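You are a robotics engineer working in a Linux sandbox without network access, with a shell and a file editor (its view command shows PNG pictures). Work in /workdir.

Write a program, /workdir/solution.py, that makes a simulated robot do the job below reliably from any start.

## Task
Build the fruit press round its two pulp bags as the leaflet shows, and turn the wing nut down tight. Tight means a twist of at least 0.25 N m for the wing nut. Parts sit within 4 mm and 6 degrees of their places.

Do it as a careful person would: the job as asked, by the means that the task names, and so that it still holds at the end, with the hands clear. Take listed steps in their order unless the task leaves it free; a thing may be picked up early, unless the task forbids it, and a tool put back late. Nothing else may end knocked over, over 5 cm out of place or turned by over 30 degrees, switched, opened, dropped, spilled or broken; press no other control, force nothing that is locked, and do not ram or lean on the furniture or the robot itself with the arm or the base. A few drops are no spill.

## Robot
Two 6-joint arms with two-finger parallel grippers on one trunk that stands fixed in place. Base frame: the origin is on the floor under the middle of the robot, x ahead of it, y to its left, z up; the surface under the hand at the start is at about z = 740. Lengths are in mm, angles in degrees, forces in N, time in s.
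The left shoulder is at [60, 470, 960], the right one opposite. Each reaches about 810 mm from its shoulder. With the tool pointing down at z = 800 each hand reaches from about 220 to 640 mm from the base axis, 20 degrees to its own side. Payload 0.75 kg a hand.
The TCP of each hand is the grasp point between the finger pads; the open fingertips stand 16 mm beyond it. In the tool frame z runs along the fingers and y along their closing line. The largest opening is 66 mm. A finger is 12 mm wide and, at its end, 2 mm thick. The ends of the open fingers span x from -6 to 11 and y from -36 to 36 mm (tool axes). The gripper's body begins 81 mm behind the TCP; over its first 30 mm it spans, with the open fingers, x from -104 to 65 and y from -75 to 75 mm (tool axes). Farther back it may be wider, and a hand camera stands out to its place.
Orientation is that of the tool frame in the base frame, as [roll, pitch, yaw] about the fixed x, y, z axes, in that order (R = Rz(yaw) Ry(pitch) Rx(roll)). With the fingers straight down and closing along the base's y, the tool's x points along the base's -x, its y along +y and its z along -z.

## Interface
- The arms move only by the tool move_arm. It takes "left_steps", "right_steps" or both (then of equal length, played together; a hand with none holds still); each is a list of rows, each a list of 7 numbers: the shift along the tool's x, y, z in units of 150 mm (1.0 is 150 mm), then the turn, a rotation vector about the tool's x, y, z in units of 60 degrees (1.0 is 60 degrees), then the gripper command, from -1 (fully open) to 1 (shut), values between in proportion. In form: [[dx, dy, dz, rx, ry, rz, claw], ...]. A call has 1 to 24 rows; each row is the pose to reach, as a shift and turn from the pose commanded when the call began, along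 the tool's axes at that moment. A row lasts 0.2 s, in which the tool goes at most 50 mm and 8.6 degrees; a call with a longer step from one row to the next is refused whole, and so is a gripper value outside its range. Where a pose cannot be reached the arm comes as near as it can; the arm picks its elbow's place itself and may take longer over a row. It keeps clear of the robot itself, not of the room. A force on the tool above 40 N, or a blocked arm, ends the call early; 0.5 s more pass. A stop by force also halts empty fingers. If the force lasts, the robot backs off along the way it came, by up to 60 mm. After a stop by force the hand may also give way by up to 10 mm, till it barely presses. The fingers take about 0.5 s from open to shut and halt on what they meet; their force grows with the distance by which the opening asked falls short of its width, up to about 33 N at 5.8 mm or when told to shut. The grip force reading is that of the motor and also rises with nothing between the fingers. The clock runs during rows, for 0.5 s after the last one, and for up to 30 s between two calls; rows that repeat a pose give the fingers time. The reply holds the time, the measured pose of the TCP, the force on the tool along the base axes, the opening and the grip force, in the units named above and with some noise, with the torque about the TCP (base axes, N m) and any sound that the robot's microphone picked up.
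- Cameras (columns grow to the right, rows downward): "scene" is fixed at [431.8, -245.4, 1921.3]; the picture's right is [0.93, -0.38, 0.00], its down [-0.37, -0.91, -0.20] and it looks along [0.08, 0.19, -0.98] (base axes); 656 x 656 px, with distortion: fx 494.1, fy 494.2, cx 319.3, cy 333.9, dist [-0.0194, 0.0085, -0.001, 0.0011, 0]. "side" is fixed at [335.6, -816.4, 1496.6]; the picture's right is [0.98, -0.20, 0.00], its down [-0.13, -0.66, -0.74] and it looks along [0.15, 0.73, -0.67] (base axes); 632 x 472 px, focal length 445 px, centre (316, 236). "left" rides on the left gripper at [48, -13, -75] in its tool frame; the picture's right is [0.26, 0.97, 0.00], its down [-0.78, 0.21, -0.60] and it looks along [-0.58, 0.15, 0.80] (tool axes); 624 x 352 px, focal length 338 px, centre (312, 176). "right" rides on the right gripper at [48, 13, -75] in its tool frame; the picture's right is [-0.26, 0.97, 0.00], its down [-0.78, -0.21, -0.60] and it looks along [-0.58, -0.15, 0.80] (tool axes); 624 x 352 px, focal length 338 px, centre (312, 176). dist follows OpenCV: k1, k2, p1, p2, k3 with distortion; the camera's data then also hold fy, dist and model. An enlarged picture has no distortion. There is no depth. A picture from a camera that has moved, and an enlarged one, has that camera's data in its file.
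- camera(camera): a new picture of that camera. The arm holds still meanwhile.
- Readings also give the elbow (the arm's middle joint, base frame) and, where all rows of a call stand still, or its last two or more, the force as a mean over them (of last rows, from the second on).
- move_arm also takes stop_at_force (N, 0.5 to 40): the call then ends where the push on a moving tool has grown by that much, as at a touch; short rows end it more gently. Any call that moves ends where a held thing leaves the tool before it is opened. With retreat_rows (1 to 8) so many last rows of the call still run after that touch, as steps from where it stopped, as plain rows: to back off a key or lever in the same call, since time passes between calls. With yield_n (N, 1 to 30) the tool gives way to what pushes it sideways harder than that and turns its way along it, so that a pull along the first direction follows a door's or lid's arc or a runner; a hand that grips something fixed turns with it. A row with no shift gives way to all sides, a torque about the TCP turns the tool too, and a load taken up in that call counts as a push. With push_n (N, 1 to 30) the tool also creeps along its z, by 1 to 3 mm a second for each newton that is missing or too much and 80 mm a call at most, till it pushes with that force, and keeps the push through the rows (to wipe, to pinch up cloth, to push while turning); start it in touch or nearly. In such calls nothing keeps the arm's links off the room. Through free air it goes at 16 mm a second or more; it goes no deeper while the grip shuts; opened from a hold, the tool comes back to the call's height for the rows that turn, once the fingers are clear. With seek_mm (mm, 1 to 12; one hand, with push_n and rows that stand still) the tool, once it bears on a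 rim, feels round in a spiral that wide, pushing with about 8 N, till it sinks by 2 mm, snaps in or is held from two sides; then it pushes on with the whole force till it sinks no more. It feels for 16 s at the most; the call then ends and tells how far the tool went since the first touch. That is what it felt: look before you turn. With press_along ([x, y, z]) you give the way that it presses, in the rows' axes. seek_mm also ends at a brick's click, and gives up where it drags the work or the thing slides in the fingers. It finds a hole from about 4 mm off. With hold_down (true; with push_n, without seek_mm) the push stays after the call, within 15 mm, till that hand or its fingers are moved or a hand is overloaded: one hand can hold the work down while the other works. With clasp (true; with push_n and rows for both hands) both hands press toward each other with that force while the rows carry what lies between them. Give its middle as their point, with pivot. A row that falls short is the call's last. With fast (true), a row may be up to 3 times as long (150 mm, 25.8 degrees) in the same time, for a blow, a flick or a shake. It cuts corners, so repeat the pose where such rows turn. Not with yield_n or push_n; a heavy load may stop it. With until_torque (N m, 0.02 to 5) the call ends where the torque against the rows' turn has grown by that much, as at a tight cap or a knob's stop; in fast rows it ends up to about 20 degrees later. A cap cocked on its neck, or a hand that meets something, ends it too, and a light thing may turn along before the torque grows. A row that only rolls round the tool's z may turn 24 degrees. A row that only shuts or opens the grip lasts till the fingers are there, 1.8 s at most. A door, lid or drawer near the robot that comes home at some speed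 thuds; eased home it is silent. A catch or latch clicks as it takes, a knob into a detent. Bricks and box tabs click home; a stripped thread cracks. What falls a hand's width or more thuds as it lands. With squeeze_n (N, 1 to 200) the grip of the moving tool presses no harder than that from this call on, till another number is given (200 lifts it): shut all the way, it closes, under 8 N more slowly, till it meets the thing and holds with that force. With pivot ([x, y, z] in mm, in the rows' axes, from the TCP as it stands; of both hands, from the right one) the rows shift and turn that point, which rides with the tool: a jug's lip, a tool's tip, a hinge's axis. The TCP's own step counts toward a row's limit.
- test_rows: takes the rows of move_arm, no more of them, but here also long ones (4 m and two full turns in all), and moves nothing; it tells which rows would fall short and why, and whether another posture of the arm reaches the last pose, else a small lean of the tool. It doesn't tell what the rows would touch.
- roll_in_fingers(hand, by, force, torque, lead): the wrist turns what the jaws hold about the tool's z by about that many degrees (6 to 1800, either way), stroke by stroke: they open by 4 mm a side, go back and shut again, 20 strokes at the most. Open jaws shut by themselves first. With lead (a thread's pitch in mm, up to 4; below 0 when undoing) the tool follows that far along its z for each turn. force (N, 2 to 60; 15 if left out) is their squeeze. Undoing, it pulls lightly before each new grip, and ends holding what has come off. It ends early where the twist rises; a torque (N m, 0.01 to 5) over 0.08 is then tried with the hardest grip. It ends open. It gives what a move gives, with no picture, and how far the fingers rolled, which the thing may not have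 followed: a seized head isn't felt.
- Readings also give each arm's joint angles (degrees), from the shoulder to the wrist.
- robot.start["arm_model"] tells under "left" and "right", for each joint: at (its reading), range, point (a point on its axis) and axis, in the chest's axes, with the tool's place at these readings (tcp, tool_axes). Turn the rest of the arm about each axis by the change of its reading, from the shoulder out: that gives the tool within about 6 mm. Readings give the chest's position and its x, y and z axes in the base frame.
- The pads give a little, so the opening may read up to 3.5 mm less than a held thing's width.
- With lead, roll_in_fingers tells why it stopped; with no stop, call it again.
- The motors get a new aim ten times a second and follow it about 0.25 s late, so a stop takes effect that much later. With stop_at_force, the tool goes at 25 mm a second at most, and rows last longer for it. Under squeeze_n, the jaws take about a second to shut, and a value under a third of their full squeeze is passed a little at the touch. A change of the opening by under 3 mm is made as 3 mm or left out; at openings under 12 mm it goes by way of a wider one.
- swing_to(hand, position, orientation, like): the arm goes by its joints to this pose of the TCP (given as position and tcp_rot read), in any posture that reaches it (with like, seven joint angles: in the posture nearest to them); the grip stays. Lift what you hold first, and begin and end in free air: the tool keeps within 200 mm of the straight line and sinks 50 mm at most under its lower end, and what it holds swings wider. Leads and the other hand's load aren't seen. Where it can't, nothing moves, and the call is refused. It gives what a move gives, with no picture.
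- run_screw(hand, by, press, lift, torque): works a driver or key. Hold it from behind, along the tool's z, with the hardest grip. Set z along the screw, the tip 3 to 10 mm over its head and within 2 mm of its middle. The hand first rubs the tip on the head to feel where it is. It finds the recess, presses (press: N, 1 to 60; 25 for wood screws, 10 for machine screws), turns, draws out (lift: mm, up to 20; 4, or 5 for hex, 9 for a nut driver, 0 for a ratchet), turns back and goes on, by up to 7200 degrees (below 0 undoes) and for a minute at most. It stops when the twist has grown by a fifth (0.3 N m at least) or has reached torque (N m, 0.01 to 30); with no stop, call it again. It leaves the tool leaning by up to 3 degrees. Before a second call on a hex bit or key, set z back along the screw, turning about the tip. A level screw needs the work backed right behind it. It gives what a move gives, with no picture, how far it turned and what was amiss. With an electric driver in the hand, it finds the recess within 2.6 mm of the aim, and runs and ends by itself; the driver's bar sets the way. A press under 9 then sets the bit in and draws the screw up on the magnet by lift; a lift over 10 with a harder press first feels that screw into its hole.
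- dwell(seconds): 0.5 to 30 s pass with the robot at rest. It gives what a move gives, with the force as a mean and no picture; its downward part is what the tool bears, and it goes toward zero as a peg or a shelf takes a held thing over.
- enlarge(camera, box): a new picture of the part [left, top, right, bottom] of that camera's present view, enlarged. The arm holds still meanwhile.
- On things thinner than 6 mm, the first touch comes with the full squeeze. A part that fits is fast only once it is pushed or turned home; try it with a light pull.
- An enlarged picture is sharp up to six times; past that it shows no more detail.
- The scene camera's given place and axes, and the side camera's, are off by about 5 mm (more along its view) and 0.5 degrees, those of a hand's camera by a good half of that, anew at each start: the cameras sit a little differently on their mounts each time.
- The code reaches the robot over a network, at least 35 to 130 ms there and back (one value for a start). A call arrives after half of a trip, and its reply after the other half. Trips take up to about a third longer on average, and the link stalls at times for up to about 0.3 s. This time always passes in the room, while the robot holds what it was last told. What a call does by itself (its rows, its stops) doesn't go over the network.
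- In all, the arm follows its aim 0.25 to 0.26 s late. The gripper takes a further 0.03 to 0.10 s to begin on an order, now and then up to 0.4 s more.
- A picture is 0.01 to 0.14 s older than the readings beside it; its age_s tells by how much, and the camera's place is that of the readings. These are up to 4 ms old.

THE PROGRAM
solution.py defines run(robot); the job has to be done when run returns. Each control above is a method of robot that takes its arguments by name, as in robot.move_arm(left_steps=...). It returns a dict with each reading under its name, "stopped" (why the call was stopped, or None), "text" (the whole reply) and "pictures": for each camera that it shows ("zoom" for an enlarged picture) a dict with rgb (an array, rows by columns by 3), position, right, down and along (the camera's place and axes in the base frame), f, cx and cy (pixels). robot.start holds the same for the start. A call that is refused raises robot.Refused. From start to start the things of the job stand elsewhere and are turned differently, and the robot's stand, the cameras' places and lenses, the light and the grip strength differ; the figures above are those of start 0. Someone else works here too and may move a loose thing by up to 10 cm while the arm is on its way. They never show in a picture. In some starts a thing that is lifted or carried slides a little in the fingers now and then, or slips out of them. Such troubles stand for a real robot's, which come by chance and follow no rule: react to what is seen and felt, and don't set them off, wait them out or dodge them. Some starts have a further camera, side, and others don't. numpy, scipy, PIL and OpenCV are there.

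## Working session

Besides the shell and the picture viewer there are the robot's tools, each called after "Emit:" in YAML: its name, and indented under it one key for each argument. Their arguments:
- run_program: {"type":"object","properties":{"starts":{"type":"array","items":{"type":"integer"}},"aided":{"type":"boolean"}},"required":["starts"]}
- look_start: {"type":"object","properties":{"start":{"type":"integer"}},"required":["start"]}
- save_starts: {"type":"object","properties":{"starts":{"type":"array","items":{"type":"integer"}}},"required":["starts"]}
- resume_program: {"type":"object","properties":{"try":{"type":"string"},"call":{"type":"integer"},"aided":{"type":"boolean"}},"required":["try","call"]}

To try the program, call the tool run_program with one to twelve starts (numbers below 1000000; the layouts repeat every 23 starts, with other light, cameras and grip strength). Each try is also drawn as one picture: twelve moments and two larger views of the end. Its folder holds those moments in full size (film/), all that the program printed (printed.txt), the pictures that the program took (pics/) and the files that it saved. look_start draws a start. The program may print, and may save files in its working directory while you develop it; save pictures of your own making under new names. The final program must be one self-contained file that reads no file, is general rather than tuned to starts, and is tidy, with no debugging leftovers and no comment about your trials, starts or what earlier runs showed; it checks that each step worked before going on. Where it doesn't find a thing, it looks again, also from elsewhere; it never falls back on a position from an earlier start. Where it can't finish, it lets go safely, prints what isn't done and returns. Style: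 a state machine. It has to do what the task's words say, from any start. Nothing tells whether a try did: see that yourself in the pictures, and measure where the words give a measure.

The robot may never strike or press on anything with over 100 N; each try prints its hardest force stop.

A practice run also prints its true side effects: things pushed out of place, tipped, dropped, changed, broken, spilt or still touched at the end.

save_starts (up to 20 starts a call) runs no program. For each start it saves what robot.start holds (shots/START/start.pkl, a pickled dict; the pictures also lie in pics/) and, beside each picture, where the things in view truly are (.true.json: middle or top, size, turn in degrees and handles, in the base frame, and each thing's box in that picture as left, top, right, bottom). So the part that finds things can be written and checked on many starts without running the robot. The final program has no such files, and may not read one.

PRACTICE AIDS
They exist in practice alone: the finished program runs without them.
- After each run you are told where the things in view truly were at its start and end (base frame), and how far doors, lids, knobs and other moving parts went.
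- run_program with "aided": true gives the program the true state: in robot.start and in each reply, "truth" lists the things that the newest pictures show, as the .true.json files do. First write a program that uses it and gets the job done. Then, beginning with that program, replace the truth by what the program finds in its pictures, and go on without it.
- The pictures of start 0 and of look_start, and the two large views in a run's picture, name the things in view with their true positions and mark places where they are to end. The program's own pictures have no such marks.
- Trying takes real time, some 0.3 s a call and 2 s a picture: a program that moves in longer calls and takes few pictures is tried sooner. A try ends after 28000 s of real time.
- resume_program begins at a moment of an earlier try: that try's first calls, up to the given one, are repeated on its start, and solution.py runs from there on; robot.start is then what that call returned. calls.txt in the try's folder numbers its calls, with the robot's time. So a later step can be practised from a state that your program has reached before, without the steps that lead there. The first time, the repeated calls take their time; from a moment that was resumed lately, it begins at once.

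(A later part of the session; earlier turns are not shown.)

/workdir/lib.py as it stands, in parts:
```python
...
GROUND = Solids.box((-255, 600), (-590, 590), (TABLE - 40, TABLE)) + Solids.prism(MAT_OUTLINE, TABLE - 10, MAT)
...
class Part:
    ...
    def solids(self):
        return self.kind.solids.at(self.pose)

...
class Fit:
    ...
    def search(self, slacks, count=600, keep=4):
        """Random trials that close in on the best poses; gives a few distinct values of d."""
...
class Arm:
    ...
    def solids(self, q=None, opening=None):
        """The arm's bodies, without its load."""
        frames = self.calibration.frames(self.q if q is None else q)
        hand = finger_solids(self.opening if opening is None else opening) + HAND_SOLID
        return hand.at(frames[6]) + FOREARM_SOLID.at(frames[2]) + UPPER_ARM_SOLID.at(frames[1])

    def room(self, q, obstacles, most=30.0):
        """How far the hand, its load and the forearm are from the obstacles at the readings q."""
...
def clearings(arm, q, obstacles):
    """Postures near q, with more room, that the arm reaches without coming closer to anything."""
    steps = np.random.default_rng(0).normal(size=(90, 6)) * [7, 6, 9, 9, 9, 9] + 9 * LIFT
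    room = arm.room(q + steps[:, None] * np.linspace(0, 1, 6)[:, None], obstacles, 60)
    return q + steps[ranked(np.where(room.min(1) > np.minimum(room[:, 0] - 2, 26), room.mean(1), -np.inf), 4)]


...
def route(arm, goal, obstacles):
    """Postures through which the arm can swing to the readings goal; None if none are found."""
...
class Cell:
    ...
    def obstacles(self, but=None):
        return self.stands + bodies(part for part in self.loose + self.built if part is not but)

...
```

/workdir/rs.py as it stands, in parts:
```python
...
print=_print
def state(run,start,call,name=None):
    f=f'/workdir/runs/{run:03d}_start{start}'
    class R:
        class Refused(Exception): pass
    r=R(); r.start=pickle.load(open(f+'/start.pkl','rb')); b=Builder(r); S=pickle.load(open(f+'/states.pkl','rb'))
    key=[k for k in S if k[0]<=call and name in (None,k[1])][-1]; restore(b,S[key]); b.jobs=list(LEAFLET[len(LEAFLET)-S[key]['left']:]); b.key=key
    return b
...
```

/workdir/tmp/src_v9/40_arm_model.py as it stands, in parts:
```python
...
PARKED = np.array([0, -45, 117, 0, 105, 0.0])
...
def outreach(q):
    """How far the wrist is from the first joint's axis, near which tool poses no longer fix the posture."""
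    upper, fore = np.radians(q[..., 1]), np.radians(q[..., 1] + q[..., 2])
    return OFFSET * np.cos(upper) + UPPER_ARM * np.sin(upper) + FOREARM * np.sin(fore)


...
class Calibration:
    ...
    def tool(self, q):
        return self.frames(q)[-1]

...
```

```bash
cd /workdir && cat > tmp/r1.py <<'E'
import sys; sys.path.insert(0,'/workdir')
from rs import *
b=state(27,132,1272,'TIGHTEN'); c=b.cell; L,R=c.arms
print([a.q.round() for a in c.arms],R.tool[:3,3],L.tool[:3,3])
ob=c.obstacles()+GROUND
print('room',R.room(R.q,ob),R.room(R.q,L.solids()), 'outreach',outreach(R.q))
print('no other',route(R,PARKED,ob)); print('other',route(R,PARKED,ob+L.solids()))
print('left',route(L,PARKED,ob+R.solids()))
print(clearings(R,R.q,ob+L.solids()).round())
E
timeout 100 ./py tmp/r1.py; grep -n "def outreach" -A8 src/40_arm_model.py; grep -n "^LOWEST\|^PARKED\|^HIGHEST" src/40_arm_model.py
```

```text
[array([ 23.,  51.,  59., 102.,  78.,  73.]), array([ 54.,  51.,  20., -31.,  84.,  53.])] [  -5.8    0.1 1045.4] [  34.5   91.3 1037.3]
room 29.999998474121092 29.999998474121092 outreach 554.5617487653292
no other None
other None
left [array([  0., -45., 117.,   0., 105.,   0.])]
[[ 38.  41.   9. -37.  79.  50.]
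 [ 51.  36.  14. -44.  95.  67.]
 [ 45.  35.   4. -39.  56.  43.]
 [ 52.  40.  -2. -39.  82.  67.]]
33:def outreach(q):
34-    """How far the wrist is from the first joint's axis, near which tool poses no longer fix the posture."""
35-    upper, fore = np.radians(q[..., 1]), np.radians(q[..., 1] + q[..., 2])
36-    return OFFSET * np.cos(upper) + UPPER_ARM * np.sin(upper) + FOREARM * np.sin(fore)
37-
38-
39-def axes(hand, frames):
40-    """The direction and a point of each joint's axis."""
41-    signs = (-SIDE[hand], 1, 1, -SIDE[hand], 1, -SIDE[hand])
9:LOWEST = np.array([-175, -103, 21, -177, -103, -177.0])
10:HIGHEST = np.array([175, 70, 177, 177, 125, 177.0])
11:PARKED = np.array([0, -45, 117, 0, 105, 0.0])
```

```bash
cd /workdir && W=175 ./st 27 119 0 330; ./lg 27 119 44 66 | grep -v "cam \|pan q\|cal " | cut -c1-180
```

```text
6s c3 SURVEY sleeve 
72s c58 PICK sleeve[-165 -155 792] right w19 pad[2 -2 31] dir[-0.63,0.77,-0.0] q[14 56 92 78 101 -147] then None score 10.9 skew 0
109s c66 PRINT PICK: the right hand meets something on its way to the sleeve
112s c68 SURVEY sleeve 
141s c93 PICK sleeve[-169 -148 793] left w19 pad[-0 0 31] dir[0.33,-0.92,-0.19] q[65 58 75 -17 -31 9] then None score 10.5 skew 0
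158s c105 PRINT PICK: the left hand meets something on its way to the sleeve
163s c108 PRINT RECOVER: the left arm has run into something
168s c111 PRINT RECOVER: the left arm has run into something
173s c114 PRINT RECOVER: the left arm has run into something
176s c116 SURVEY sleeve 
208s c143 PICK sleeve[-165 -156 792] right w19 pad[0 0 31] dir[0.01,-0.03,-1.0] q[44 23 103 6 52 -59] then left score 9.2 skew 0
230s c154 HAND_OVER sleeve[-185 15 1000] left w19 pad[0 0 -31] dir[-0.17,-0.74,-0.65] q[44 25 83 48 57 47] then None score 1.9 skew 0
253s c173 PUT [0 0 858] drop 3 q[39 34 81 -59 -40 46] score 1.6
256s c174 REFUSED swing_to it found no way there; nothing moved
286s c201 PICK stave[41 170 812] left w10 pad[0 0 42] dir[-0.28,-0.71,-0.64] q[19 62 38 -134 -86 78] then None score 20.4 skew 0
307s c215 PUT [55 18 852] drop 2 q[36 51 47 -145 -45 124] score 4.3
335s c244 PICK stave[124 106 799] left w30 pad[0 0 52] dir[0.94,-0.08,-0.34] q[45 56 65 -102 37 113] then right score 14.7 skew 0
353s c258 HAND_OVER stave[-140 85 1000] right w10 pad[0 0 0] dir[0.36,0.89,0.27] q[54 35 105 -5 -68 -65] then None score 4.9 skew 0
376s c275 PUT [55 -18 852] drop 2 q[30 47 59 -138 -46 -55] score 4.7
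407s c305 PICK stave[5 237 812] left w10 pad[0 0 42] dir[0.93,-0.38,0.0] q[34 41 123 7 -74 -5] then None score 17.0 skew 0
427s c318 PUT [34 47 852] drop 2 q[46 41 94 8 -42 -11] score 4.9
53s c44 glide r 6mm miss [0.4 0.4 0.1] F [-2 -1 2] open 66.0
56s c46 swing r [9 0 132 95 52 66] 1 err [-0.2 -0.1 0 0.1 0.7 -0.3]
58s c47 glide r 6mm miss [-0.3 -1.1 -2 ] F [-6 -2 0] open 66.0
61s c49 swing r [23 -3 113 14 69 76] 1 err [-0 -0.1 -0.1 -0.2 0.2 -0.1]
62s c50 glide r 6mm miss [1.2 0.5 -0.8] F [0 0 3] open 66.0
64s c52 swing r [4 9 99 24 53 60] 1 err [-0 0 0.1 -0.2 -0 -0.5]
65s c53 glide r 4mm miss [1.2 0.2 0.5] F [-1 -1 2] open 66.0
68s c55 swing r [-9 42 67 66 93 19] 1 err [-0.1 -0.3 0.1 -0.3 0.2 -0.2]
69s c56 glide r 5mm miss [-0.1 0.1 1.9] F [1 -1 3] open 66.0
72s c58 swing r [0 -45 117 0 105 0] 1 err [-0.1 -0.7 0.3 -0.2 0.2 -0.6]
72s c58 survey hoo[-132,328,762]q75 bag[103,-194,795]q73 nut[-120,-425,765]q78 pla[-156,-243,759]q76 boa[-195,-31,763]q77 boa[15,-224,763]q73 blo[-198,-99,764]q76 blo[-72,-162,764]
72s c58 CHOOSE sleeve 
72s c58 PICK sleeve take sleeve[-165 -155 792] right w19 pad[2 -2 31] dir[-0.63,0.77,-0.0] q[14 56 92 78 101 -147] way[39 -54 20] then None score 10.9 skew 0
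98s c59 jaws r 29 -> 29.0 force 0.0
103s c60 swing r [6 56 85 72 107 -143] 1 err [0 -0 -0.1 -0.2 0.5 -0.5]
104s c61 glide r 1mm miss [-0.3 -0 0.9] F [2 -0 -1] open 29.0
104s c62 fit1 close_in sleeve q0.56 views [25] d [2 -0 1.8 0.1 1.2 -0 ] at [-163.3 -155.1 793.8]
106s c63 glide r 34mm miss [-1 0 0.6] F [4 0 -0] open 29.0
106s c64 fit2 close_in sleeve q0.75 views [25,26] d [0.2 4.4 3.4 11.8 6.7 0.6] at [-165.1 -150.7 795.5]
108s c65 glide r 17mm miss [9.4 -9.8 8.4] F [-6 -8 15] open 29.0
109s c66 glide r 1mm miss [10.8 -9.1 8.2] F [6 -6 18] open 29.0
109s c66 PRINT PICK: the right hand meets something on its way to the sleeve
109s c66 RECOVER sleeve 
```

```bash
cd /workdir && W=175 ./st 27 115 0 230; ./lg 27 115 44 62 | grep -v "cam \|pan q\|cal " | cut -c1-180
```

```text
5s c3 SURVEY sleeve 
75s c58 PICK sleeve[-165 -155 792] right w19 pad[0 -0 31] dir[0.21,0.98,0.01] q[19 46 132 -58 -89 2] then None score 13.4 skew 0
106s c64 PRINT PICK: a pose is out of the right arm's reach
107s c65 SURVEY sleeve 
138s c92 PICK sleeve[-166 -152 793] right w19 pad[-0 0 31] dir[-0.01,0.09,-1.0] q[42 23 105 6 50 60] then left score 9.1 skew 0
152s c101 STOPPED row 4 (right hand): the held thing left the tool
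153s c102 PRINT PICK: the sleeve does not come up: the right arm stopped: stopped in row 4 (right hand): the held thing left the tool
154s c103 SURVEY sleeve 
181s c128 PICK sleeve[-167 -149 809] right w19 pad[0 0 31] dir[-0.38,0.93,0.0] q[16 48 107 85 94 -155] then None score 14.0 skew 0
194s c134 PRINT PICK: the sleeve is not where it was
198s c136 SURVEY sleeve 
264s c192 PICK sleeve[-165 -156 792] right w19 pad[0 0 0] dir[-0.01,0.01,-1.0] q[44 28 103 2 49 64] then left score 9.1 skew 0
284s c203 HAND_OVER sleeve[-140 83 920] left w19 pad[0 -0 -31] dir[0.14,-0.76,-0.64] q[39 17 117 -98 -32 -119] then None score 1.8 skew 0
309s c222 PUT [0 0 858] drop 3 q[37 32 83 -56 -43 39] score 1.9
54s c44 glide r 5mm miss [-0.1 1.7 2.6] F [-0 2 3] open 65.9
57s c46 swing r [34 11 93 -2 78 -77] 1 err [-0 -0.2 -0.3 -0 0.3 -0 ]
58s c47 glide r 8mm miss [0.6 0.4 -1.1] F [-2 -1 1] open 65.9
61s c49 swing r [58 12 117 -57 91 -72] 1 err [0 0.1 -0.1 0 0.3 0.1]
62s c50 glide r 4mm miss [0.2 0.2 1.5] F [2 6 -3] open 65.9
65s c52 swing r [34 27 90 -62 87 -53] 2 err [-0.2 -0.2 0 0 0.2 -0 ]
66s c53 glide r 3mm miss [0.6 0.4 1.3] F [0 0 3] open 65.9
69s c55 swing r [15 16 97 -17 37 -100] 2 err [-0.1 -0.1 -0.2 0.2 0.5 0.2]
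70s c56 glide r 5mm miss [0.9 0.1 1.6] F [-2 -1 2] open 65.9
75s c58 swing r [0 -45 117 0 105 0] 1 err [0.2 -0.4 -0.4 0.1 0.5 0.1]
75s c58 survey hoo[-158,234,762]q74 bag[71,-408,795]q70 bag[105,-193,795]q77 nut[-62,-458,756]q75 pla[-86,-209,758]q81 boa[-212,-385,763]q73 boa[6,-194,763]q70 blo[-245,-200,751]q6
75s c58 CHOOSE sleeve 
75s c58 PICK sleeve take sleeve[-165 -155 792] right w19 pad[0 -0 31] dir[0.21,0.98,0.01] q[19 46 132 -58 -89 2] way[-21 -64 20] then None score 13.4 skew 0
97s c59 jaws r 29 -> 28.9 force 0.1
100s c60 swing_to [3 3 0 131 -43 -14 -1] [3.3,2.7,0.0,131.2,-43.8,-13.3,-0.4]
105s c62 swing r [6 42 140 -71 -91 -1] 2 err [0 0 -0.1 0.3 0.5 0.2]
```

```bash
cd /workdir && cat fv.py | head -20; ./lg 27 115 62 66 | cut -c1-200;  ./lg 27 115 95 102 | cut -c1-150; ./lg 27 115 130 136 | cut -c1-150; ./lg 27 119 96 116 | cut -c1-150;  W=175 ./st 27 123 0 130; python fv.py a 27:119 1-4 27:115 1-6
```

```text
import sys,cv2,numpy as np
# fv.py run start n n n ... : fit overlays in rows up to 1500 px
out=sys.argv[1]; ims=[]
for a in sys.argv[2:]:
    if ':' in a: d='/workdir/runs/%03d_start%s'%(int(a.split(':')[0]),a.split(':')[1]); continue
    if a[0]=='p':
        import glob; fs=sorted(glob.glob(d+'/pics/*.png'),key=lambda f:int(f.split('/')[-1].split('_')[0])); fs=[f for f in fs if not f.split('/')[-1].startswith('000')]; im=cv2.imread(fs[int(a[1:])-1]); ims.append(cv2.resize(im,(im.shape[1]*300//im.shape[0],300),interpolation=cv2.INTER_AREA)); continue
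    lo,hi=(a.split('-')*2)[:2]
    for n in range(int(lo),int(hi)+1):
        im=cv2.imread(d+'/fits/%03d.jpg'%n)
        if im is not None: ims+=np.split(im,im.shape[1]//300,1)
rows=[[]]
for im in ims:
    if sum(i.shape[1] for i in rows[-1])+im.shape[1]>1600: rows.append([])
    rows[-1].append(im)
rows=[np.hstack(r) for r in rows]; W=max(r.shape[1] for r in rows)
cv2.imwrite(f'/workdir/tmp/{out}.png',np.vstack([np.pad(r,((0,0),(0,W-r.shape[1]),(0,0))) for r in rows]))
105s c62 swing r [6 42 140 -71 -91 -1] 2 err [0 0 -0.1 0.3 0.5 0.2]
106s c63 glide r 1mm miss [-0.1 0.2 -1.9] F [-1 -0 -6] open 28.9
106s c64 fit1 close_in sleeve q0.69 views [25] d [-1.3 0 2.1 10.6 -3.6 0 ] at [-166.5 -155.4 794.2]
106s c64 q [array([-0.,-46.,117.,-0.,105.,-0]),array([5.,42.,141.,-72.,-90.,-1])] ['_state','pick','attempt','pick','take','close_in','g','glide','joints']
106s c64 PRINT PICK: a pose is out of the right arm's reach
106s c64 RECOVER sleeve 
107s c65 SURVEY sleeve 
107s c65 swing_to [0 -45 0 117 0 105 0] [0.0,-45.0,0.0,117.3,-0.3,105.3,0.0]
144s c95 fit2 close_in sleeve q0.74 views [39] d [-0 -2.5 2.5 -4.6 -0.3 0 ] at [-166.1 -154.7 795.2]
145s c96 glide r 32mm miss [1.9 1.7 0.9] F [-4 -4 0] open 28.9
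145s c97 fit3 close_in sleeve q0.79 views [39,40] d [-0.4 -2.3 4.2 -4.7 -0.6 0.1] at [-166.4 -154.5 796.9]
147s c98 glide r 33mm miss [-1.4 0.7 0.1] F [0 -1 3] open 28.9
148s c99 glide r 2mm miss [0.6 0.4 -0.1] F [4 5 -2] open 28.9
150s c100 jaws r 0 -> 17.9 force 26.0
152s c101 STOPPED move_arm stopped in row 4 (right hand): the held thing left the tool; the commanded pose is now the measured one [([0.04,0.02,0.0],[
153s c102 glide r* 2mm miss [0.1 0 2.3] F [-0 -0 -5] open 0.0
153s c102 PRINT PICK: the sleeve does not come up: the right arm stopped: stopped in row 4 (right hand): the held thing left the tool; the commanded p
153s c102 RECOVER sleeve 
192s c130 swing r [6 46 106 76 98 -153] 1 err [-0.2 -0.4 0.1 -0 -0 -0.2]
193s c131 glide r 1mm miss [0.6 -1.1 1.7] F [-4 -1 3] open 28.9
193s c132 fit4 close_in sleeve q0.97 views [54] d [-0.7 5.4 -6 6.6 2.4 0.5] at [-168.1 -143.6 802.8]
194s c133 glide r 40mm miss [1.1 -0.7 0.6] F [-4 -1 4] open 28.9
194s c134 fit5 close_in sleeve q0.56 views [54,55] d [1.9 13.4 -5.1 8.1 1.2 -0.2] at [-165.5 -135.6 803.6]
194s c134 PRINT PICK: the sleeve is not where it was
194s c134 RECOVER sleeve 
198s c136 glide r 71mm miss [0.3 -0 0.7] F [6 1 -6] open 28.9
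198s c136 SURVEY sleeve 
198s c136 swing_to [0 -45 0 117 0 105 0] [0.1,-44.9,0.0,116.9,-0.2,105.1,0.0]
150s c97 swing l [61 47 94 -20 -40 9] 1 err [0 -0.2 0 -0.5 -0.1 -0.1]
151s c98 glide l 2mm miss [0.3 0.3 0.4] F [-2 3 3] open 29.0
151s c99 fit3 close_in sleeve q0.62 views [40] d [0.8 -1.9 0.9 -13.8 -4.5 1 ] at [-167.7 -150.3 793.9]
153s c100 glide l 27mm miss [5.6 0.4 5.8] F [-3 7 8] open 29.0
153s c101 fit4 close_in sleeve q0.52 views [40,41] d [3.1 -6.8 1.4 -14.2 -5.2 -1.5] at [-165.4 -155.2 794.4]
154s c102 glide l 7mm miss [0.4 -1.8 7 ] F [-5 8 10] open 29.0
155s c103 glide l 0mm miss [0.1 -1.8 7.1] F [2 -4 11] open 29.0
156s c104 glide l 0mm miss [-0.1 -1.9 7.2] F [2 -7 9] open 29.0
158s c105 glide l 34mm miss [5.9 -1.7 18.5] F [-5 12 20] open 29.0
158s c105 PRINT PICK: the left hand meets something on its way to the sleeve
158s c105 RECOVER sleeve 
163s c108 PRINT RECOVER: the left arm has run into something
163s c108 RECOVER sleeve 
168s c111 PRINT RECOVER: the left arm has run into something
168s c111 RECOVER sleeve 
173s c114 PRINT RECOVER: the left arm has run into something
173s c114 RECOVER sleeve 
176s c116 glide l 51mm miss [-2 2 -19.4] F [5 -8 -6] open 29.0
176s c116 SURVEY sleeve 
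6s c3 SURVEY sleeve 
72s c58 PICK sleeve[-165 -155 792] right w19 pad[0 -0 31] dir[0.23,0.97,0.0] q[37 47 123 -37 -82 3] then None score 12.4 skew 0
113s c66 PRINT PICK: the sleeve is not where it was
117s c68 SURVEY sleeve 
148s c96 PICK sleeve[-165 -155 792] right w19 pad[-0 0 31] dir[-0.0,0.0,-1.0] q[52 36 80 3 63 72] then left score 9.2 skew 0
160s c107 HAND_OVER sleeve[-140 -1 920] left w19 pad[0 -0 -31] dir[-0.02,-0.78,-0.62] q[33 20 113 72 44 72] then None score 1.9 skew 0
179s c124 PUT [0 0 858] drop 3 q[47 18 106 26 -39 -23] score 0.6
```

View /workdir/tmp/a.png

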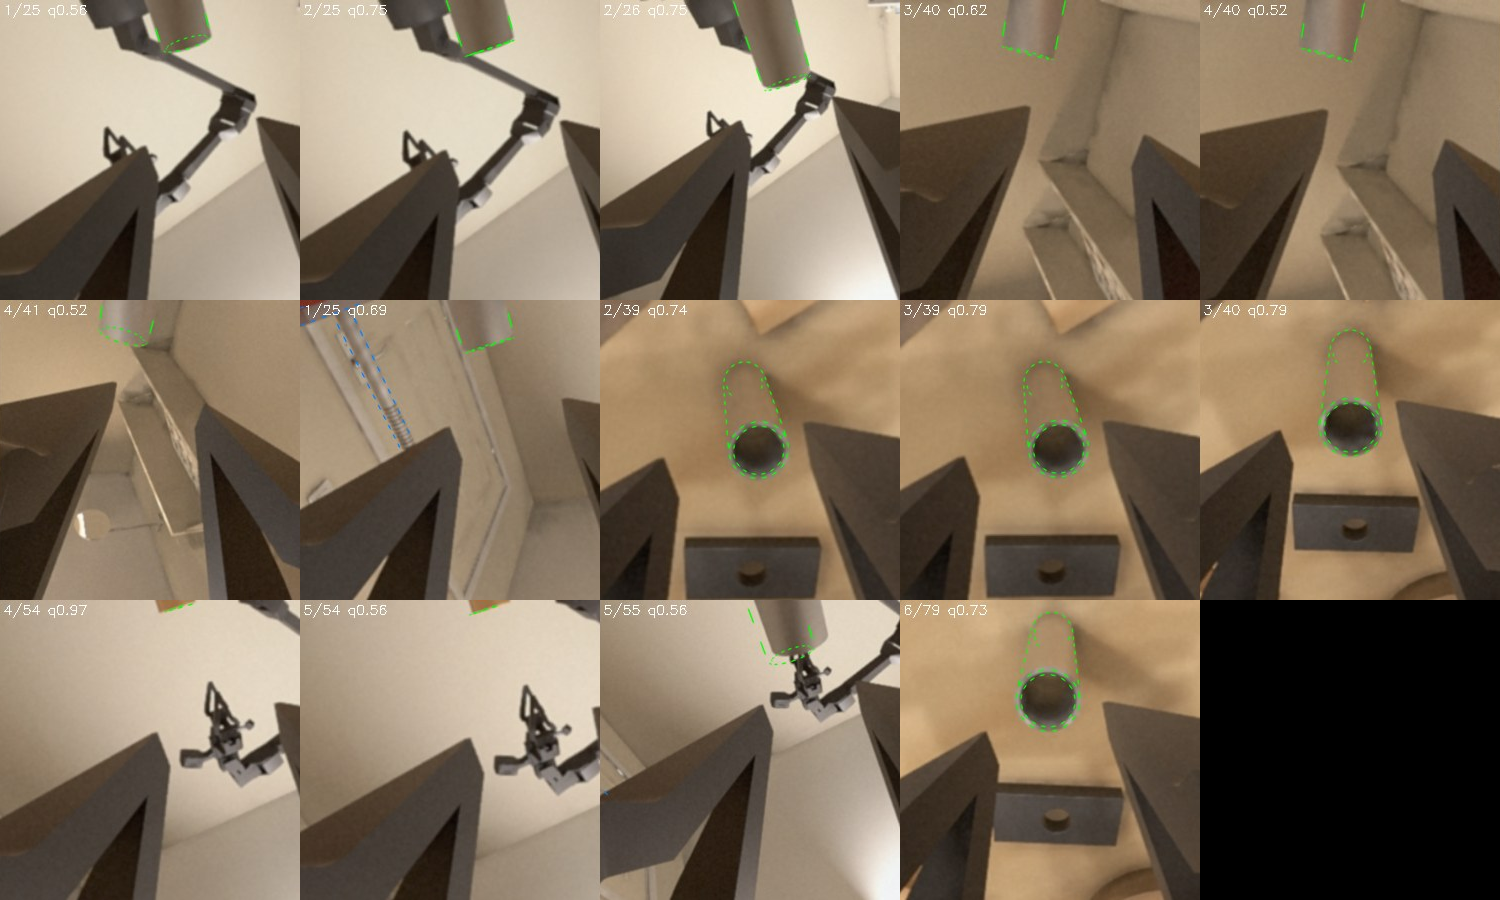

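```bash
cd /workdir && cat > tmp/z2.py <<'E'
import glob,re,collections,sys
T=collections.defaultdict(collections.Counter)
for d in sorted(glob.glob('runs/02[457]_*')):
    if d.endswith(('134','111')): continue
    L=[l for l in open(d+'/log.txt') if re.search(r'^\d+s c\d+ u\d+ ([A-Z_]{3,})',l)]
    for i,l in enumerate(L):
        m=re.search(r' PICK (\w+) take .*? w(\d+) .*dir\[(.*?)\].*skew (\d+)',l)
        if m:
            n=[x for x in L[i+1:i+4] if not re.search('STOPPED|REFUSED|TEXT',x)]
            if not n: continue
            n=n[0].split(None,3)[3]
            r='ok' if n.startswith('CARRY') else 'exam' if n.startswith('EXAMINE') else re.sub(r'PRINT PICK: (the )?(left|right|\w+) ','',n)[:22].strip()
            if 'left the tool' in n or 'has left' in n: r='slip'
            dz=float(m[3].split(',')[2])
            T[m[1],'down' if dz<-.75 else 'mid' if dz<-.3 else 'level','skew' if int(m[4])>5 else ''][r]+=1
for k in sorted(T): print(k,dict(T[k]))
E
python tmp/z2.py; W=175 ./st 27 123 130 420 | grep -B3 -A6 PRINT; W=175 ./st 27 130 | grep -B2 -A2 "PRINT\|NUDGE" | head -60
```

```text
('bag', 'down', '') {'ok': 22, 'slip': 1, 'is not where it was': 1, 'arm stopped: stopped i': 1}
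('bag', 'down', 'skew') {'ok': 2, 'exam': 3}
('bag', 'mid', '') {'ok': 28, 'arm finds no way to it': 1, 'slip': 2}
('bag', 'mid', 'skew') {'ok': 3}
('block', 'down', '') {'ok': 24, 'slip': 1}
('block', 'mid', '') {'ok': 21, 'slip': 1}
('board', 'down', '') {'ok': 37, 'slip': 1, 'is not where it was': 1}
('board', 'down', 'skew') {'ok': 3}
('board', 'mid', '') {'ok': 10, 'is not where it was': 1}
('hoop', 'down', '') {'exam': 1, 'is not where it was': 2, 'ok': 25}
('hoop', 'mid', '') {'ok': 8, 'slip': 1}
('nut', 'down', '') {'ok': 9}
('nut', 'mid', '') {'ok': 11, 'is not where it was': 1}
('nut', 'mid', 'skew') {'ok': 1}
('plate', 'down', '') {'ok': 16, 'slip': 1}
('plate', 'mid', '') {'ok': 5}
('plate', 'mid', 'skew') {'exam': 1}
('sleeve', 'down', '') {'ok': 31, 'slip': 1}
('sleeve', 'level', '') {'lies otherwise than it': 2, 'is not where it was': 3, 'pose is out of the rig': 1, 'hand meets something o': 2, 'ok': 2}
('stave', 'down', '') {'ok': 243, 'is not where it was': 12, 'hand did not get hold': 3, 'slip': 4, 'hand meets something o': 3, 'exam': 2}
('stave', 'down', 'skew') {'is not where it was': 5, 'exam': 15, 'lies otherwise than it': 2, 'hand meets something o': 3, 'pose is out of the lef': 2, 'hand did not get hold': 5, 'ok': 4}
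('stave', 'level', '') {'ok': 17}
('stave', 'mid', '') {'ok': 44, 'is not where it was': 3, 'hand meets something o': 1, 'hand did not get hold': 1}
('stave', 'mid', 'skew') {'slip': 1, 'hand meets something o': 1, 'exam': 2, 'pose is out of the lef': 1, 'hand did not get hold': 1}
135s c88 REFUSED swing_to it found no way there; nothing moved
165s c113 PICK stave[102 233 812] left w10 pad[0 0 42] dir[0.79,0.51,-0.34] q[43 55 67 -80 67 119] then None score 17.1 skew 0
184s c124 PRINT PICK: the left hand did not get hold of the stave
187s c126 SURVEY stave 
216s c152 PICK stave[11 352 782] left w30 pad[0 -0 52] dir[0.17,0.05,-0.98] q[22 28 106 -11 36 37] then right score 11.0 skew 0
--
690s c531 HAND_OVER stave[-185 93 920] right w10 pad[0 0 25] dir[0.61,0.25,-0.75] q[76 33 74 -44 51 -27] then None score 4.3 skew 0
712s c548 PUT [-34 -47 852] drop 2 q[59 53 42 -42 86 -84] score 4.4
736s c575 NUDGE top stave[20 131 757] left tip[18 132 769] dir[0.04,-0.19,-0.98] stroke[-125 0 0] to[-105 131 757] score 6.1
781s c596 PRINT NUDGE: the left arm has run into something
783s c598 STOPPED row 3 (left hand): the force on the tool passed its limit at 40 N (the readings are from after the stop)
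783s c598 PRINT RECOVER: the left arm stopped: stopped in row 3 (left hand): the force on the tool passed its limit at 40 N (the readings are from after the stop); the command
787s c600 SURVEY stave 
818s c627 PICK stave[-5 163 813] left w10 pad[-0 -8 52] dir[-0.0,-0.72,-0.69] q[22 37 83 54 53 -90] then None score 22.2 skew 0
840s c633 PRINT PICK: the stave is not where it was
844s c635 SURVEY stave 
907s c691 NUDGE top stave[-7 128 757] left tip[-8 129 769] dir[-0.03,-0.19,-0.98] stroke[-95 0 0] to[-102 128 757] score 5.8
943s c708 SURVEY stave 
972s c733 PICK stave[-39 118 757] left w30 pad[3 -0 53] dir[0.17,-0.06,-0.98] q[49 41 86 -8 42 -121] then None score 16.7 skew 0
1003s c746 PUT [-55 18 852] drop 12 q[64 36 95 63 -54 -42] score -0.9
1006s c747 REFUSED swing_to it found no way there; nothing moved
1030s c771 NUDGE top stave[131 180 751] left tip[135 178 762] dir[0.36,-0.41,-0.84] stroke[39 119 0] to[170 299 745] score -7.4
1088s c790 SURVEY stave 
1123s c817 NUDGE top stave[121 181 754] left tip[129 232 764] dir[0.37,-0.05,-0.93] stroke[29 90 0] to[150 271 745] score -5.0
1170s c829 SURVEY stave 
1193s c854 NUDGE top stave[122 182 754] left tip[130 233 763] dir[0.33,-0.18,-0.93] stroke[29 90 0] to[151 272 745] score -13.3
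1246s c870 SURVEY stave 
1277s c896 NUDGE top stave[122 183 753] left tip[130 233 762] dir[0.33,-0.18,-0.93] stroke[29 90 0] to[151 273 745] score -21.5
1314s c901 PRINT NUDGE: the stave is not where it was
1315s c902 SURVEY stave 
1342s c928 PICK stave[195 208 754] left w30 pad[3 -0 1] dir[0.58,-0.34,-0.74] q[22 64 51 -167 -26 123] then right score -3.6 skew 29
1369s c939 PRINT PICK: a pose is out of the left arm's reach
1370s c940 SURVEY stave 
1403s c968 NUDGE top stave[197 208 745] left tip[198 260 757] dir[0.5,-0.22,-0.84] stroke[-56 77 0] to[141 285 745] score -6.4
1462s c988 SURVEY stave 
1493s c1014 PICK stave[-239 -107 799] right w10 pad[0 0 52] dir[-0.32,-0.19,-0.93] q[55 35 82 6 82 56] then None score 15.7 skew 0
1523s c1022 PRINT PICK: the right hand did not get hold of the stave
1526s c1024 SURVEY stave 
1588s c1080 NUDGE top stave[-235 311 745] left tip[-236 309 757] dir[-0.09,-0.54,-0.84] stroke[0 95 0] to[-235 406 745] score 6.8
1640s c1096 SURVEY stave 
1665s c1121 PICK stave[183 208 757] left w10 pad[0 0 52] dir[0.46,-0.52,-0.72] q[13 61 57 47 31 -93] then None score 8.0 skew 26
```

```bash
cd /workdir && for r in "579 600" "694 708" "774 790" "820 829" "970 988"; do ./lg 27 130 $r | grep -v "cam \|pan q\|cal \|swing\|jaws\|survey\|CHOOSE" | sed 's/^[0-9]*s //; s/ open.*//; s/views.* d / d /' | cut -c1-110; echo; done
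```

```text
c579 fit94 close_in stave q0.85  d [-0.4 0.2 0.4 0.5 -0.4 -0.2] at [19.5 130.8 757.5]
c580 glide l 35mm miss [-0.1 -0 0.5] F [-9 6 1]
c581 fit95 close_in stave q0.82  d [-0.4 0.3 0.6 2.2 -0.2 -0.1] at [19.4 130.9 757.7]
c582 glide l 36mm miss [1.1 -1.1 0.2] F [-11 8 2]
c583 glide l 1mm miss [0.6 -0.3 0.5] F [-7 6 1]
c584 glide l 7mm miss [-0.4 1.2 1.1] F [-6 4 14]
c585 glide l 14mm miss [4.6 4.9 0.5] F [12 -7 4]
c586 glide l 17mm miss [6.1 7.9 -0 ] F [11 -5 4]
c587 glide l 17mm miss [7 7.8 -0.6] F [10 -5 4]
c588 glide l 19mm miss [5.7 8 -0.9] F [9 -5 3]
c589 glide l 30mm miss [-5.6 3.4 -9.3] F [7 -6 -3]
c590 glide l 14mm miss [-1.6 6.5 -9.1] F [9 -6 -2]
c591 glide l 19mm miss [-2.6 6 -9.3] F [7 -6 -4]
c592 glide l 11mm miss [-3.3 2.4 -3.9] F [-6 6 2]
c593 glide l 3mm miss [-1.6 1.3 -2.6] F [1 -1 2]
c594 glide l 6mm miss [-1.3 0.2 -1.1] F [3 -4 -6]
c595 TEXT proached as far as the arm can: row 5 (row 5: the arm would meet the other arm; short by 14.0 mm and
c596 PRINT NUDGE: the left arm has run into something
c596 RECOVER stave 
c598 STOPPED move_arm stopped in row 3 (left hand): the force on the tool passed its limit at 40 N (the readin
c598 PRINT RECOVER: the left arm stopped: stopped in row 3 (left hand): the force on the tool passed its limit
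c598 RECOVER stave 
c600 glide l 122mm miss [-0.2 -1.3 7.8] F [0 -2 -4]
c600 SURVEY stave 

c694 glide l 2mm miss [-0.9 0.3 0.6] F [-9 6 1]
c695 fit98 close_in stave q0.80  d [0 0.3 0.1 1.7 -0.2 0.3] at [-6.5 128.3 757.2]
c696 glide l 34mm miss [0.5 -0 1.5] F [-9 6 2]
c697 fit99 close_in stave q0.81  d [-0.2 0.5 0.2 4.2 -0.1 0.2] at [-6.7 128.5 757.3]
c698 glide l 35mm miss [0.8 0.2 1.7] F [-9 7 3]
c699 glide l 7mm miss [0.6 1.1 1.2] F [5 -4 16]
c700 glide l 15mm miss [4.7 5.5 0.6] F [11 -7 5]
c701 glide l 18mm miss [6.3 8.2 0.1] F [10 -6 4]
c702 glide l 18mm miss [7 8.6 -0.2] F [10 -4 3]
c703 glide l 19mm miss [6.7 7.9 -0.7] F [9 -5 4]
c704 glide l 29mm miss [-2.1 6.2 -9 ] F [8 -7 -3]
c705 glide l 8mm miss [-4 4.8 -9.2] F [-6 7 5]
c706 glide l 0mm miss [-0 -0 0] F [-1 -1 4]
c707 glide l 6mm miss [-0.9 0.2 -0.8] F [4 -3 -5]
c708 glide l 68mm miss [-0 1.4 -1.7] F [-0 -0 -5]
c708 SURVEY stave 

c776 glide l 3mm miss [1.6 -0.4 1.6] F [8 -1 -1]
c777 fit107 close_in stave q0.60  d [0.7 -0.1 0.5 -0.4 -0.3 -0.2] at [131.9 179.9 751.2]
c778 glide l 33mm miss [-0.5 -0.8 2.7] F [-11 4 2]
c779 fit108 close_in stave q0.64  d [-0.5 0.6 1.5 0.1 -0.6 0.5] at [130.7 180.6 752.2]
c780 glide l 34mm miss [0.8 -0.5 1.6] F [-12 5 2]
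c781 glide l 10mm miss [6 5.3 0.7] F [7 -2 10]
c782 glide l 20mm miss [-3.1 2.2 -5.9] F [4 -2 -0]
c783 glide l 17mm miss [-6.2 2.3 -8.4] F [-8 3 0]
c784 glide l 18mm miss [-3.6 1.6 -7.8] F [2 -1 0]
c785 glide l 18mm miss [-5 1.7 -7.7] F [-1 0 -0]
c786 glide l 18mm miss [-3.9 1.1 -5.2] F [-9 2 1]
c787 glide l 15mm miss [-8.1 -3.7 -13.9] F [-11 2 4]
c788 glide l 1mm miss [0.8 0 -0.3] F [1 0 12]
c789 glide l 12mm miss [2.2 -0.8 4.6] F [-6 2 -0]
c790 glide l 67mm miss [0 -0.6 -3.6] F [10 -1 -5]
c790 SURVEY stave 

c820 fit109 close_in stave q0.81  d [0.1 -0 0.7 0.5 -0.6 0.5] at [121.2 181 755.1]
c821 glide l 32mm miss [0.1 -0.1 3.6] F [-8 4 2]
c822 fit110 close_in stave q0.85  d [-0 -0 1 0.9 -0.4 0.6] at [121.1 181 755.4]
c823 glide l 1mm miss [0.1 0.7 1.8] F [-11 6 -0]
c824 glide l 35mm miss [0.3 -1 1.2] F [-10 4 3]
c825 glide l 8mm miss [1.7 1 -1 ] F [9 -3 1]
c826 glide l 22mm miss [-5.1 1.6 -9.2] F [7 -4 -2]
c827 glide l 5mm miss [-1.8 0.3 -4.3] F [0 1 1]
c828 glide l 7mm miss [-0.1 -0.6 0.6] F [-11 5 2]
c829 glide l 68mm miss [-0.3 0.6 -2.7] F [12 -6 -4]
c829 SURVEY stave 

c971 glide l 1mm miss [0 -0.4 0.8] F [-12 3 1]
c972 fit117 close_in stave q0.74  d [-0 0.6 0.1 0.6 0 0.5] at [196.8 208.4 745.5]
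c973 glide l 33mm miss [-0 2 0.8] F [-11 3 2]
c974 fit118 close_in stave q0.73  d [0.1 0.7 0.1 0.6 0 0.7] at [197 208.5 745.5]
c975 glide l 36mm miss [0.3 0.5 0.5] F [-14 5 2]
c976 glide l 7mm miss [1.2 -0.5 0.6] F [-5 2 13]
c977 glide l 16mm miss [-2.1 -7 0.5] F [12 -7 4]
c978 glide l 22mm miss [-6.8 -9.3 -9.1] F [12 -7 0]
c979 glide l 16mm miss [-8.1 -14.5 -9 ] F [11 -7 -2]
c980 glide l 19mm miss [-6.9 -13 -8.8] F [13 -6 -2]
c981 glide l 11mm miss [-2.8 -21.1 -4.1] F [22 -12 -8]
c982 glide l 1mm miss [-6.3 -31 -4.2] F [22 -12 -8]
c983 glide l 45mm miss [-4.1 3.7 -6.9] F [-4 0 -1]
c984 glide l 16mm miss [-4.3 -1.8 -6.4] F [1 0 -1]
c985 glide l 8mm miss [-2.6 -0.4 -2.8] F [-8 2 1]
c986 glide l 7mm miss [-3.4 0.6 -6.3] F [-2 0 5]
c987 glide l 4mm miss [-0.8 -0.3 -2.8] F [9 -2 -5]
c988 glide l 68mm miss [-0.7 -0.6 -2.2] F [9 -2 -5]
c988 SURVEY stave 
```

```bash
cd /workdir && grep -h " TEXT " runs/02[457]_*/log.txt | sed -E 's/^[0-9]+s c[0-9]+ u[0-9]+ TEXT //' | sed -E 's/rows? [0-9, ]+//g' | cut -c1-170 | sed -E 's/[0-9]+\.[0-9]/N/g' | sort | uniq -c | sort -rn | head -12;  grep -h " TEXT " runs/02[457]_*/log.txt | grep -o "short by [0-9.]* mm and [0-9.]*" | awk '{printf "%s/%s ",$3,$6}'; echo; grep " TEXT " runs/027_start130/log.txt | cut -c1-400; grep -c " TEXT " runs/027_*/log.txt | tr '\n' ' '
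```

```text
      1 r as the arm can: (: the arm can't take that pose from this posture; short by N mm and N degrees) right joints allow a turn about the tool's z of: [N, -N] che
      1 proached as far as the arm can: (: the arm would meet the other arm; short by N mm and N degrees) right_position: [N, -N, N] right_tcp_rot: [-N, -N
      1 of reach, approached as far as the arm can: (: the arm is stretched; short by N mm and N degrees) right_position: [N, -N, N] right_tcp_rot: [-N, -85.
7.0/3.0 0.0/3.0 14.0/0.0 
779s c595 u124 TEXT proached as far as the arm can: row 5 (row 5: the arm would meet the other arm; short by 14.0 mm and 0.0 degrees) right_position: [435.6, -22.4, 933.8] right_tcp_rot: [-178.4, -42.3, -33.5] right_cont
runs/027_start115/log.txt:0 runs/027_start116/log.txt:0 runs/027_start119/log.txt:0 runs/027_start120/log.txt:0 runs/027_start123/log.txt:0 runs/027_start128/log.txt:0 runs/027_start129/log.txt:0 runs/027_start130/log.txt:1 runs/027_start132/log.txt:0 runs/027_start133/log.txt:0 runs/027_start134/log.txt:0 runs/027_start137/log.txt:0 
```

```bash
cd /workdir && for s in 116 119 120 123 128 129 132 133 137 115; do echo "== $s"; W=200 ./st 27 $s | grep -A2 "NUDGE [ts]" | grep -v "^--\|SURVEY" | sed -E 's/ dir\[[^]]*\]//; s/ q\[[^]]*\]//; s/ pad\[[^]]*\]//; s/^[0-9]+s //' | cut -c1-120; done
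```

```text
== 116
c496 NUDGE side stave[111 296 757] left tip[112 224 758] stroke[7 125 0] to[108 420 757] score -2.5
c541 PICK stave[69 357 802] left w30 then right score 8.2 skew 0
c640 NUDGE side stave[110 144 757] left tip[71 116 757] stroke[20 -1 -0] to[126 147 754] score -21.0
c686 NUDGE top stave[128 143 751] left tip[135 193 762] stroke[39 119 0] to[166 262 745] score -17.7
c731 NUDGE top stave[156 233 745] left tip[156 284 757] stroke[0 125 0] to[156 358 745] score -12.0
c778 NUDGE top stave[160 266 745] left tip[157 317 758] stroke[-20 62 0] to[140 328 745] score -11.0
c817 NUDGE side stave[151 292 746] left tip[175 346 747] stroke[-38 -14 -0] to[133 277 753] score -6.8
c857 NUDGE side stave[131 291 745] left tip[140 219 744] stroke[18 62 0] to[131 347 753] score -2.7
c898 NUDGE side stave[145 354 746] left tip[155 283 745] stroke[25 92 0] to[141 433 745] score 1.1
c939 NUDGE side stave[163 442 744] left tip[184 497 745] stroke[-65 -7 -0] to[131 439 745] score 5.9
c980 PICK stave[124 443 745] left w30 then None score 11.0 skew 0
c1169 NUDGE side bag[-31 -476 759] right tip[-76 -434 757] stroke[32 -56 -0] to[1 -533 759] score 4.9
c1216 NUDGE side bag[13 -514 758] right tip[-31 -470 753] stroke[35 -19 -0] to[48 -533 759] score 5.3
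c1256 NUDGE TIP bag[40 -540 760] right tip[23 -524 790] stroke[-60 59 -0] to[-2 -499 779] score 13.7
== 119
c657 NUDGE side stave[-224 131 752] left tip[-229 203 750] stroke[-28 -91 -0] to[-225 49 755] score 10.3
c665 PRINT NUDGE: the stave is not where it was
c695 NUDGE side stave[-224 131 752] left tip[-223 203 753] stroke[-28 -91 -0] to[-231 44 753] score -7.2
c700 PRINT NUDGE: the stave is not where it was
c727 NUDGE top stave[-224 131 752] left tip[-231 129 762] stroke[-6 19 0] to[-230 150 745] score 2.4
c765 PICK stave[-225 137 752] right w30 then None score 3.2 skew 35L
c947 NUDGE side bag[174 -317 763] right tip[124 -350 759] stroke[64 -9 -0] to[219 -311 760] score 2.1
c990 NUDGE side bag[190 -315 762] right tip[146 -356 761] stroke[33 23 0] to[219 -289 760] score 1.9
c1027 NUDGE TIP bag[203 -311 761] right tip[183 -321 792] stroke[-76 -36 -0] to[150 -337 781] score 9.9
c1181 NUDGE side board[-188 -72 763] right tip[-236 -88 764] stroke[17 36 0] to[-171 -52 763] score 10.3
c1226 PICK board[-164 -48 763] right w42 then None score 10.1 skew 0
== 120
c639 NUDGE side stave[-45 135 757] left tip[-23 152 758] stroke[-89 -32 -0] to[-134 102 757] score 8.9
c688 PICK stave[-71 94 758] left w30 then right score 9.5 skew 0
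== 123
c700 NUDGE top stave[99 -133 757] right tip[51 -116 769] stroke[-119 -39 0] to[-20 -172 757] score 0.7
c748 PICK stave[20 -155 759] right w30 then None score 9.3 skew 18
c850 NUDGE side stave[44 -154 757] right tip[60 -132 758] stroke[-63 -16 -0] to[-15 -172 757] score 6.6
c890 PICK stave[-33 -168 758] right w30 then None score 17.6 skew 0
== 128
c574 NUDGE top stave[125 378 753] left tip[128 376 764] stroke[0 65 0] to[125 443 755] score -2.5
c625 PICK stave[150 400 748] left w30 then None score 4.4 skew 18
c721 NUDGE side stave[151 400 748] left tip[156 353 753] stroke[13 38 0] to[154 434 745] score 5.8
c762 PICK stave[168 433 744] left w30 then None score 12.1 skew 0
== 129
c641 NUDGE side stave[135 348 744] left tip[130 420 746] stroke[1 -125 -0] to[146 225 745] score 0.7
c691 PICK stave[-155 434 812] left w10 then None score 16.7 skew 0
c786 NUDGE side stave[131 215 745] left tip[139 143 746] stroke[28 91 0] to[131 294 754] score 4.1
c830 PICK stave[148 318 747] left w30 then None score 10.0 skew 0
== 132
c516 NUDGE side stave[-44 140 757] left tip[-20 152 758] stroke[-117 -45 -0] to[-159 93 757] score 9.0
c565 PICK stave[-160 94 758] left w30 then right score 10.2 skew 0
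c678 NUDGE top stave[146 215 744] left tip[144 213 756] stroke[0 125 0] to[146 340 745] score -5.0
c726 PICK stave[160 321 745] left w30 then right score 2.1 skew 13
== 133
c620 NUDGE side stave[77 101 763] left tip[7 115 770] stroke[38 12 0] to[112 101 763] score 0.3
c662 PICK stave[111 89 760] left w30 then None score 14.4 skew 26
c761 NUDGE side stave[123 143 756] left tip[57 113 767] stroke[53 38 0] to[179 173 745] score -6.2
c805 PICK stave[176 159 748] left w30 then None score -3.3 skew 29
c851 NUDGE top stave[95 47 757] left tip[72 94 769] stroke[6 19 0] to[101 66 757] score -2.9
c897 PICK stave[110 58 757] left w30 then right score 7.1 skew 13
== 137
c513 NUDGE top stave[31 130 758] left tip[29 131 770] stroke[-125 0 0] to[-94 130 757] score 6.8
c556 PICK stave[-4 131 757] left w30 then None score 15.9 skew 0
c596 NUDGE top stave[126 366 752] left tip[102 415 763] stroke[91 -27 -0] to[176 347 745] score 4.5
c647 PICK stave[150 362 744] left w30 then None score 5.7 skew 0
== 115
c1061 NUDGE side bag[105 -489 761] right tip[95 -427 755] stroke[6 -40 -0] to[111 -528 759] score 3.7
c1101 NUDGE TIP bag[115 -526 758] right tip[110 -504 788] stroke[-18 82 -0] to[102 -469 777] score 13.5
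```

```bash
cd /workdir; ls; wc -l src/*.py; cat build.sh; diff -rq src tmp/src_v9
```

```text
build.sh
dev.py
devlog.py
devstarts.py
dv.py
exp1.py
exp2.py
exp3.py
exp4.py
exp5.py
exp6.py
exp_arm.py
exp_arm2.py
exp_ba.py
exp_ba2.py
exp_fit.py
fv.py
kin.py
lg
lib.py
mock.py
mock0.py
off.py
pics
py
rs.py
runs
shots
solution.py
src
st
start0
tmp
tools_mont.py
tools_sub.py
   296 src/10_geometry.py
    22 src/20_kit.py
   151 src/25_parts.py
   347 src/30_vision.py
   199 src/35_finder.py
   208 src/40_arm_model.py
   257 src/45_arm.py
   432 src/50_planner.py
   226 src/52_nudging.py
    19 src/55_leaflet.py
   197 src/60_cell.py
   349 src/70_skills.py
   141 src/75_nut.py
   230 src/80_machine.py
  3074 total
#!/bin/bash
# usage: build.sh [extra dev files]; lib.py = the sources alone, solution.py = sources + extras
cd /workdir; cat src/*.py > lib.py; cat lib.py "$@" > solution.py
```

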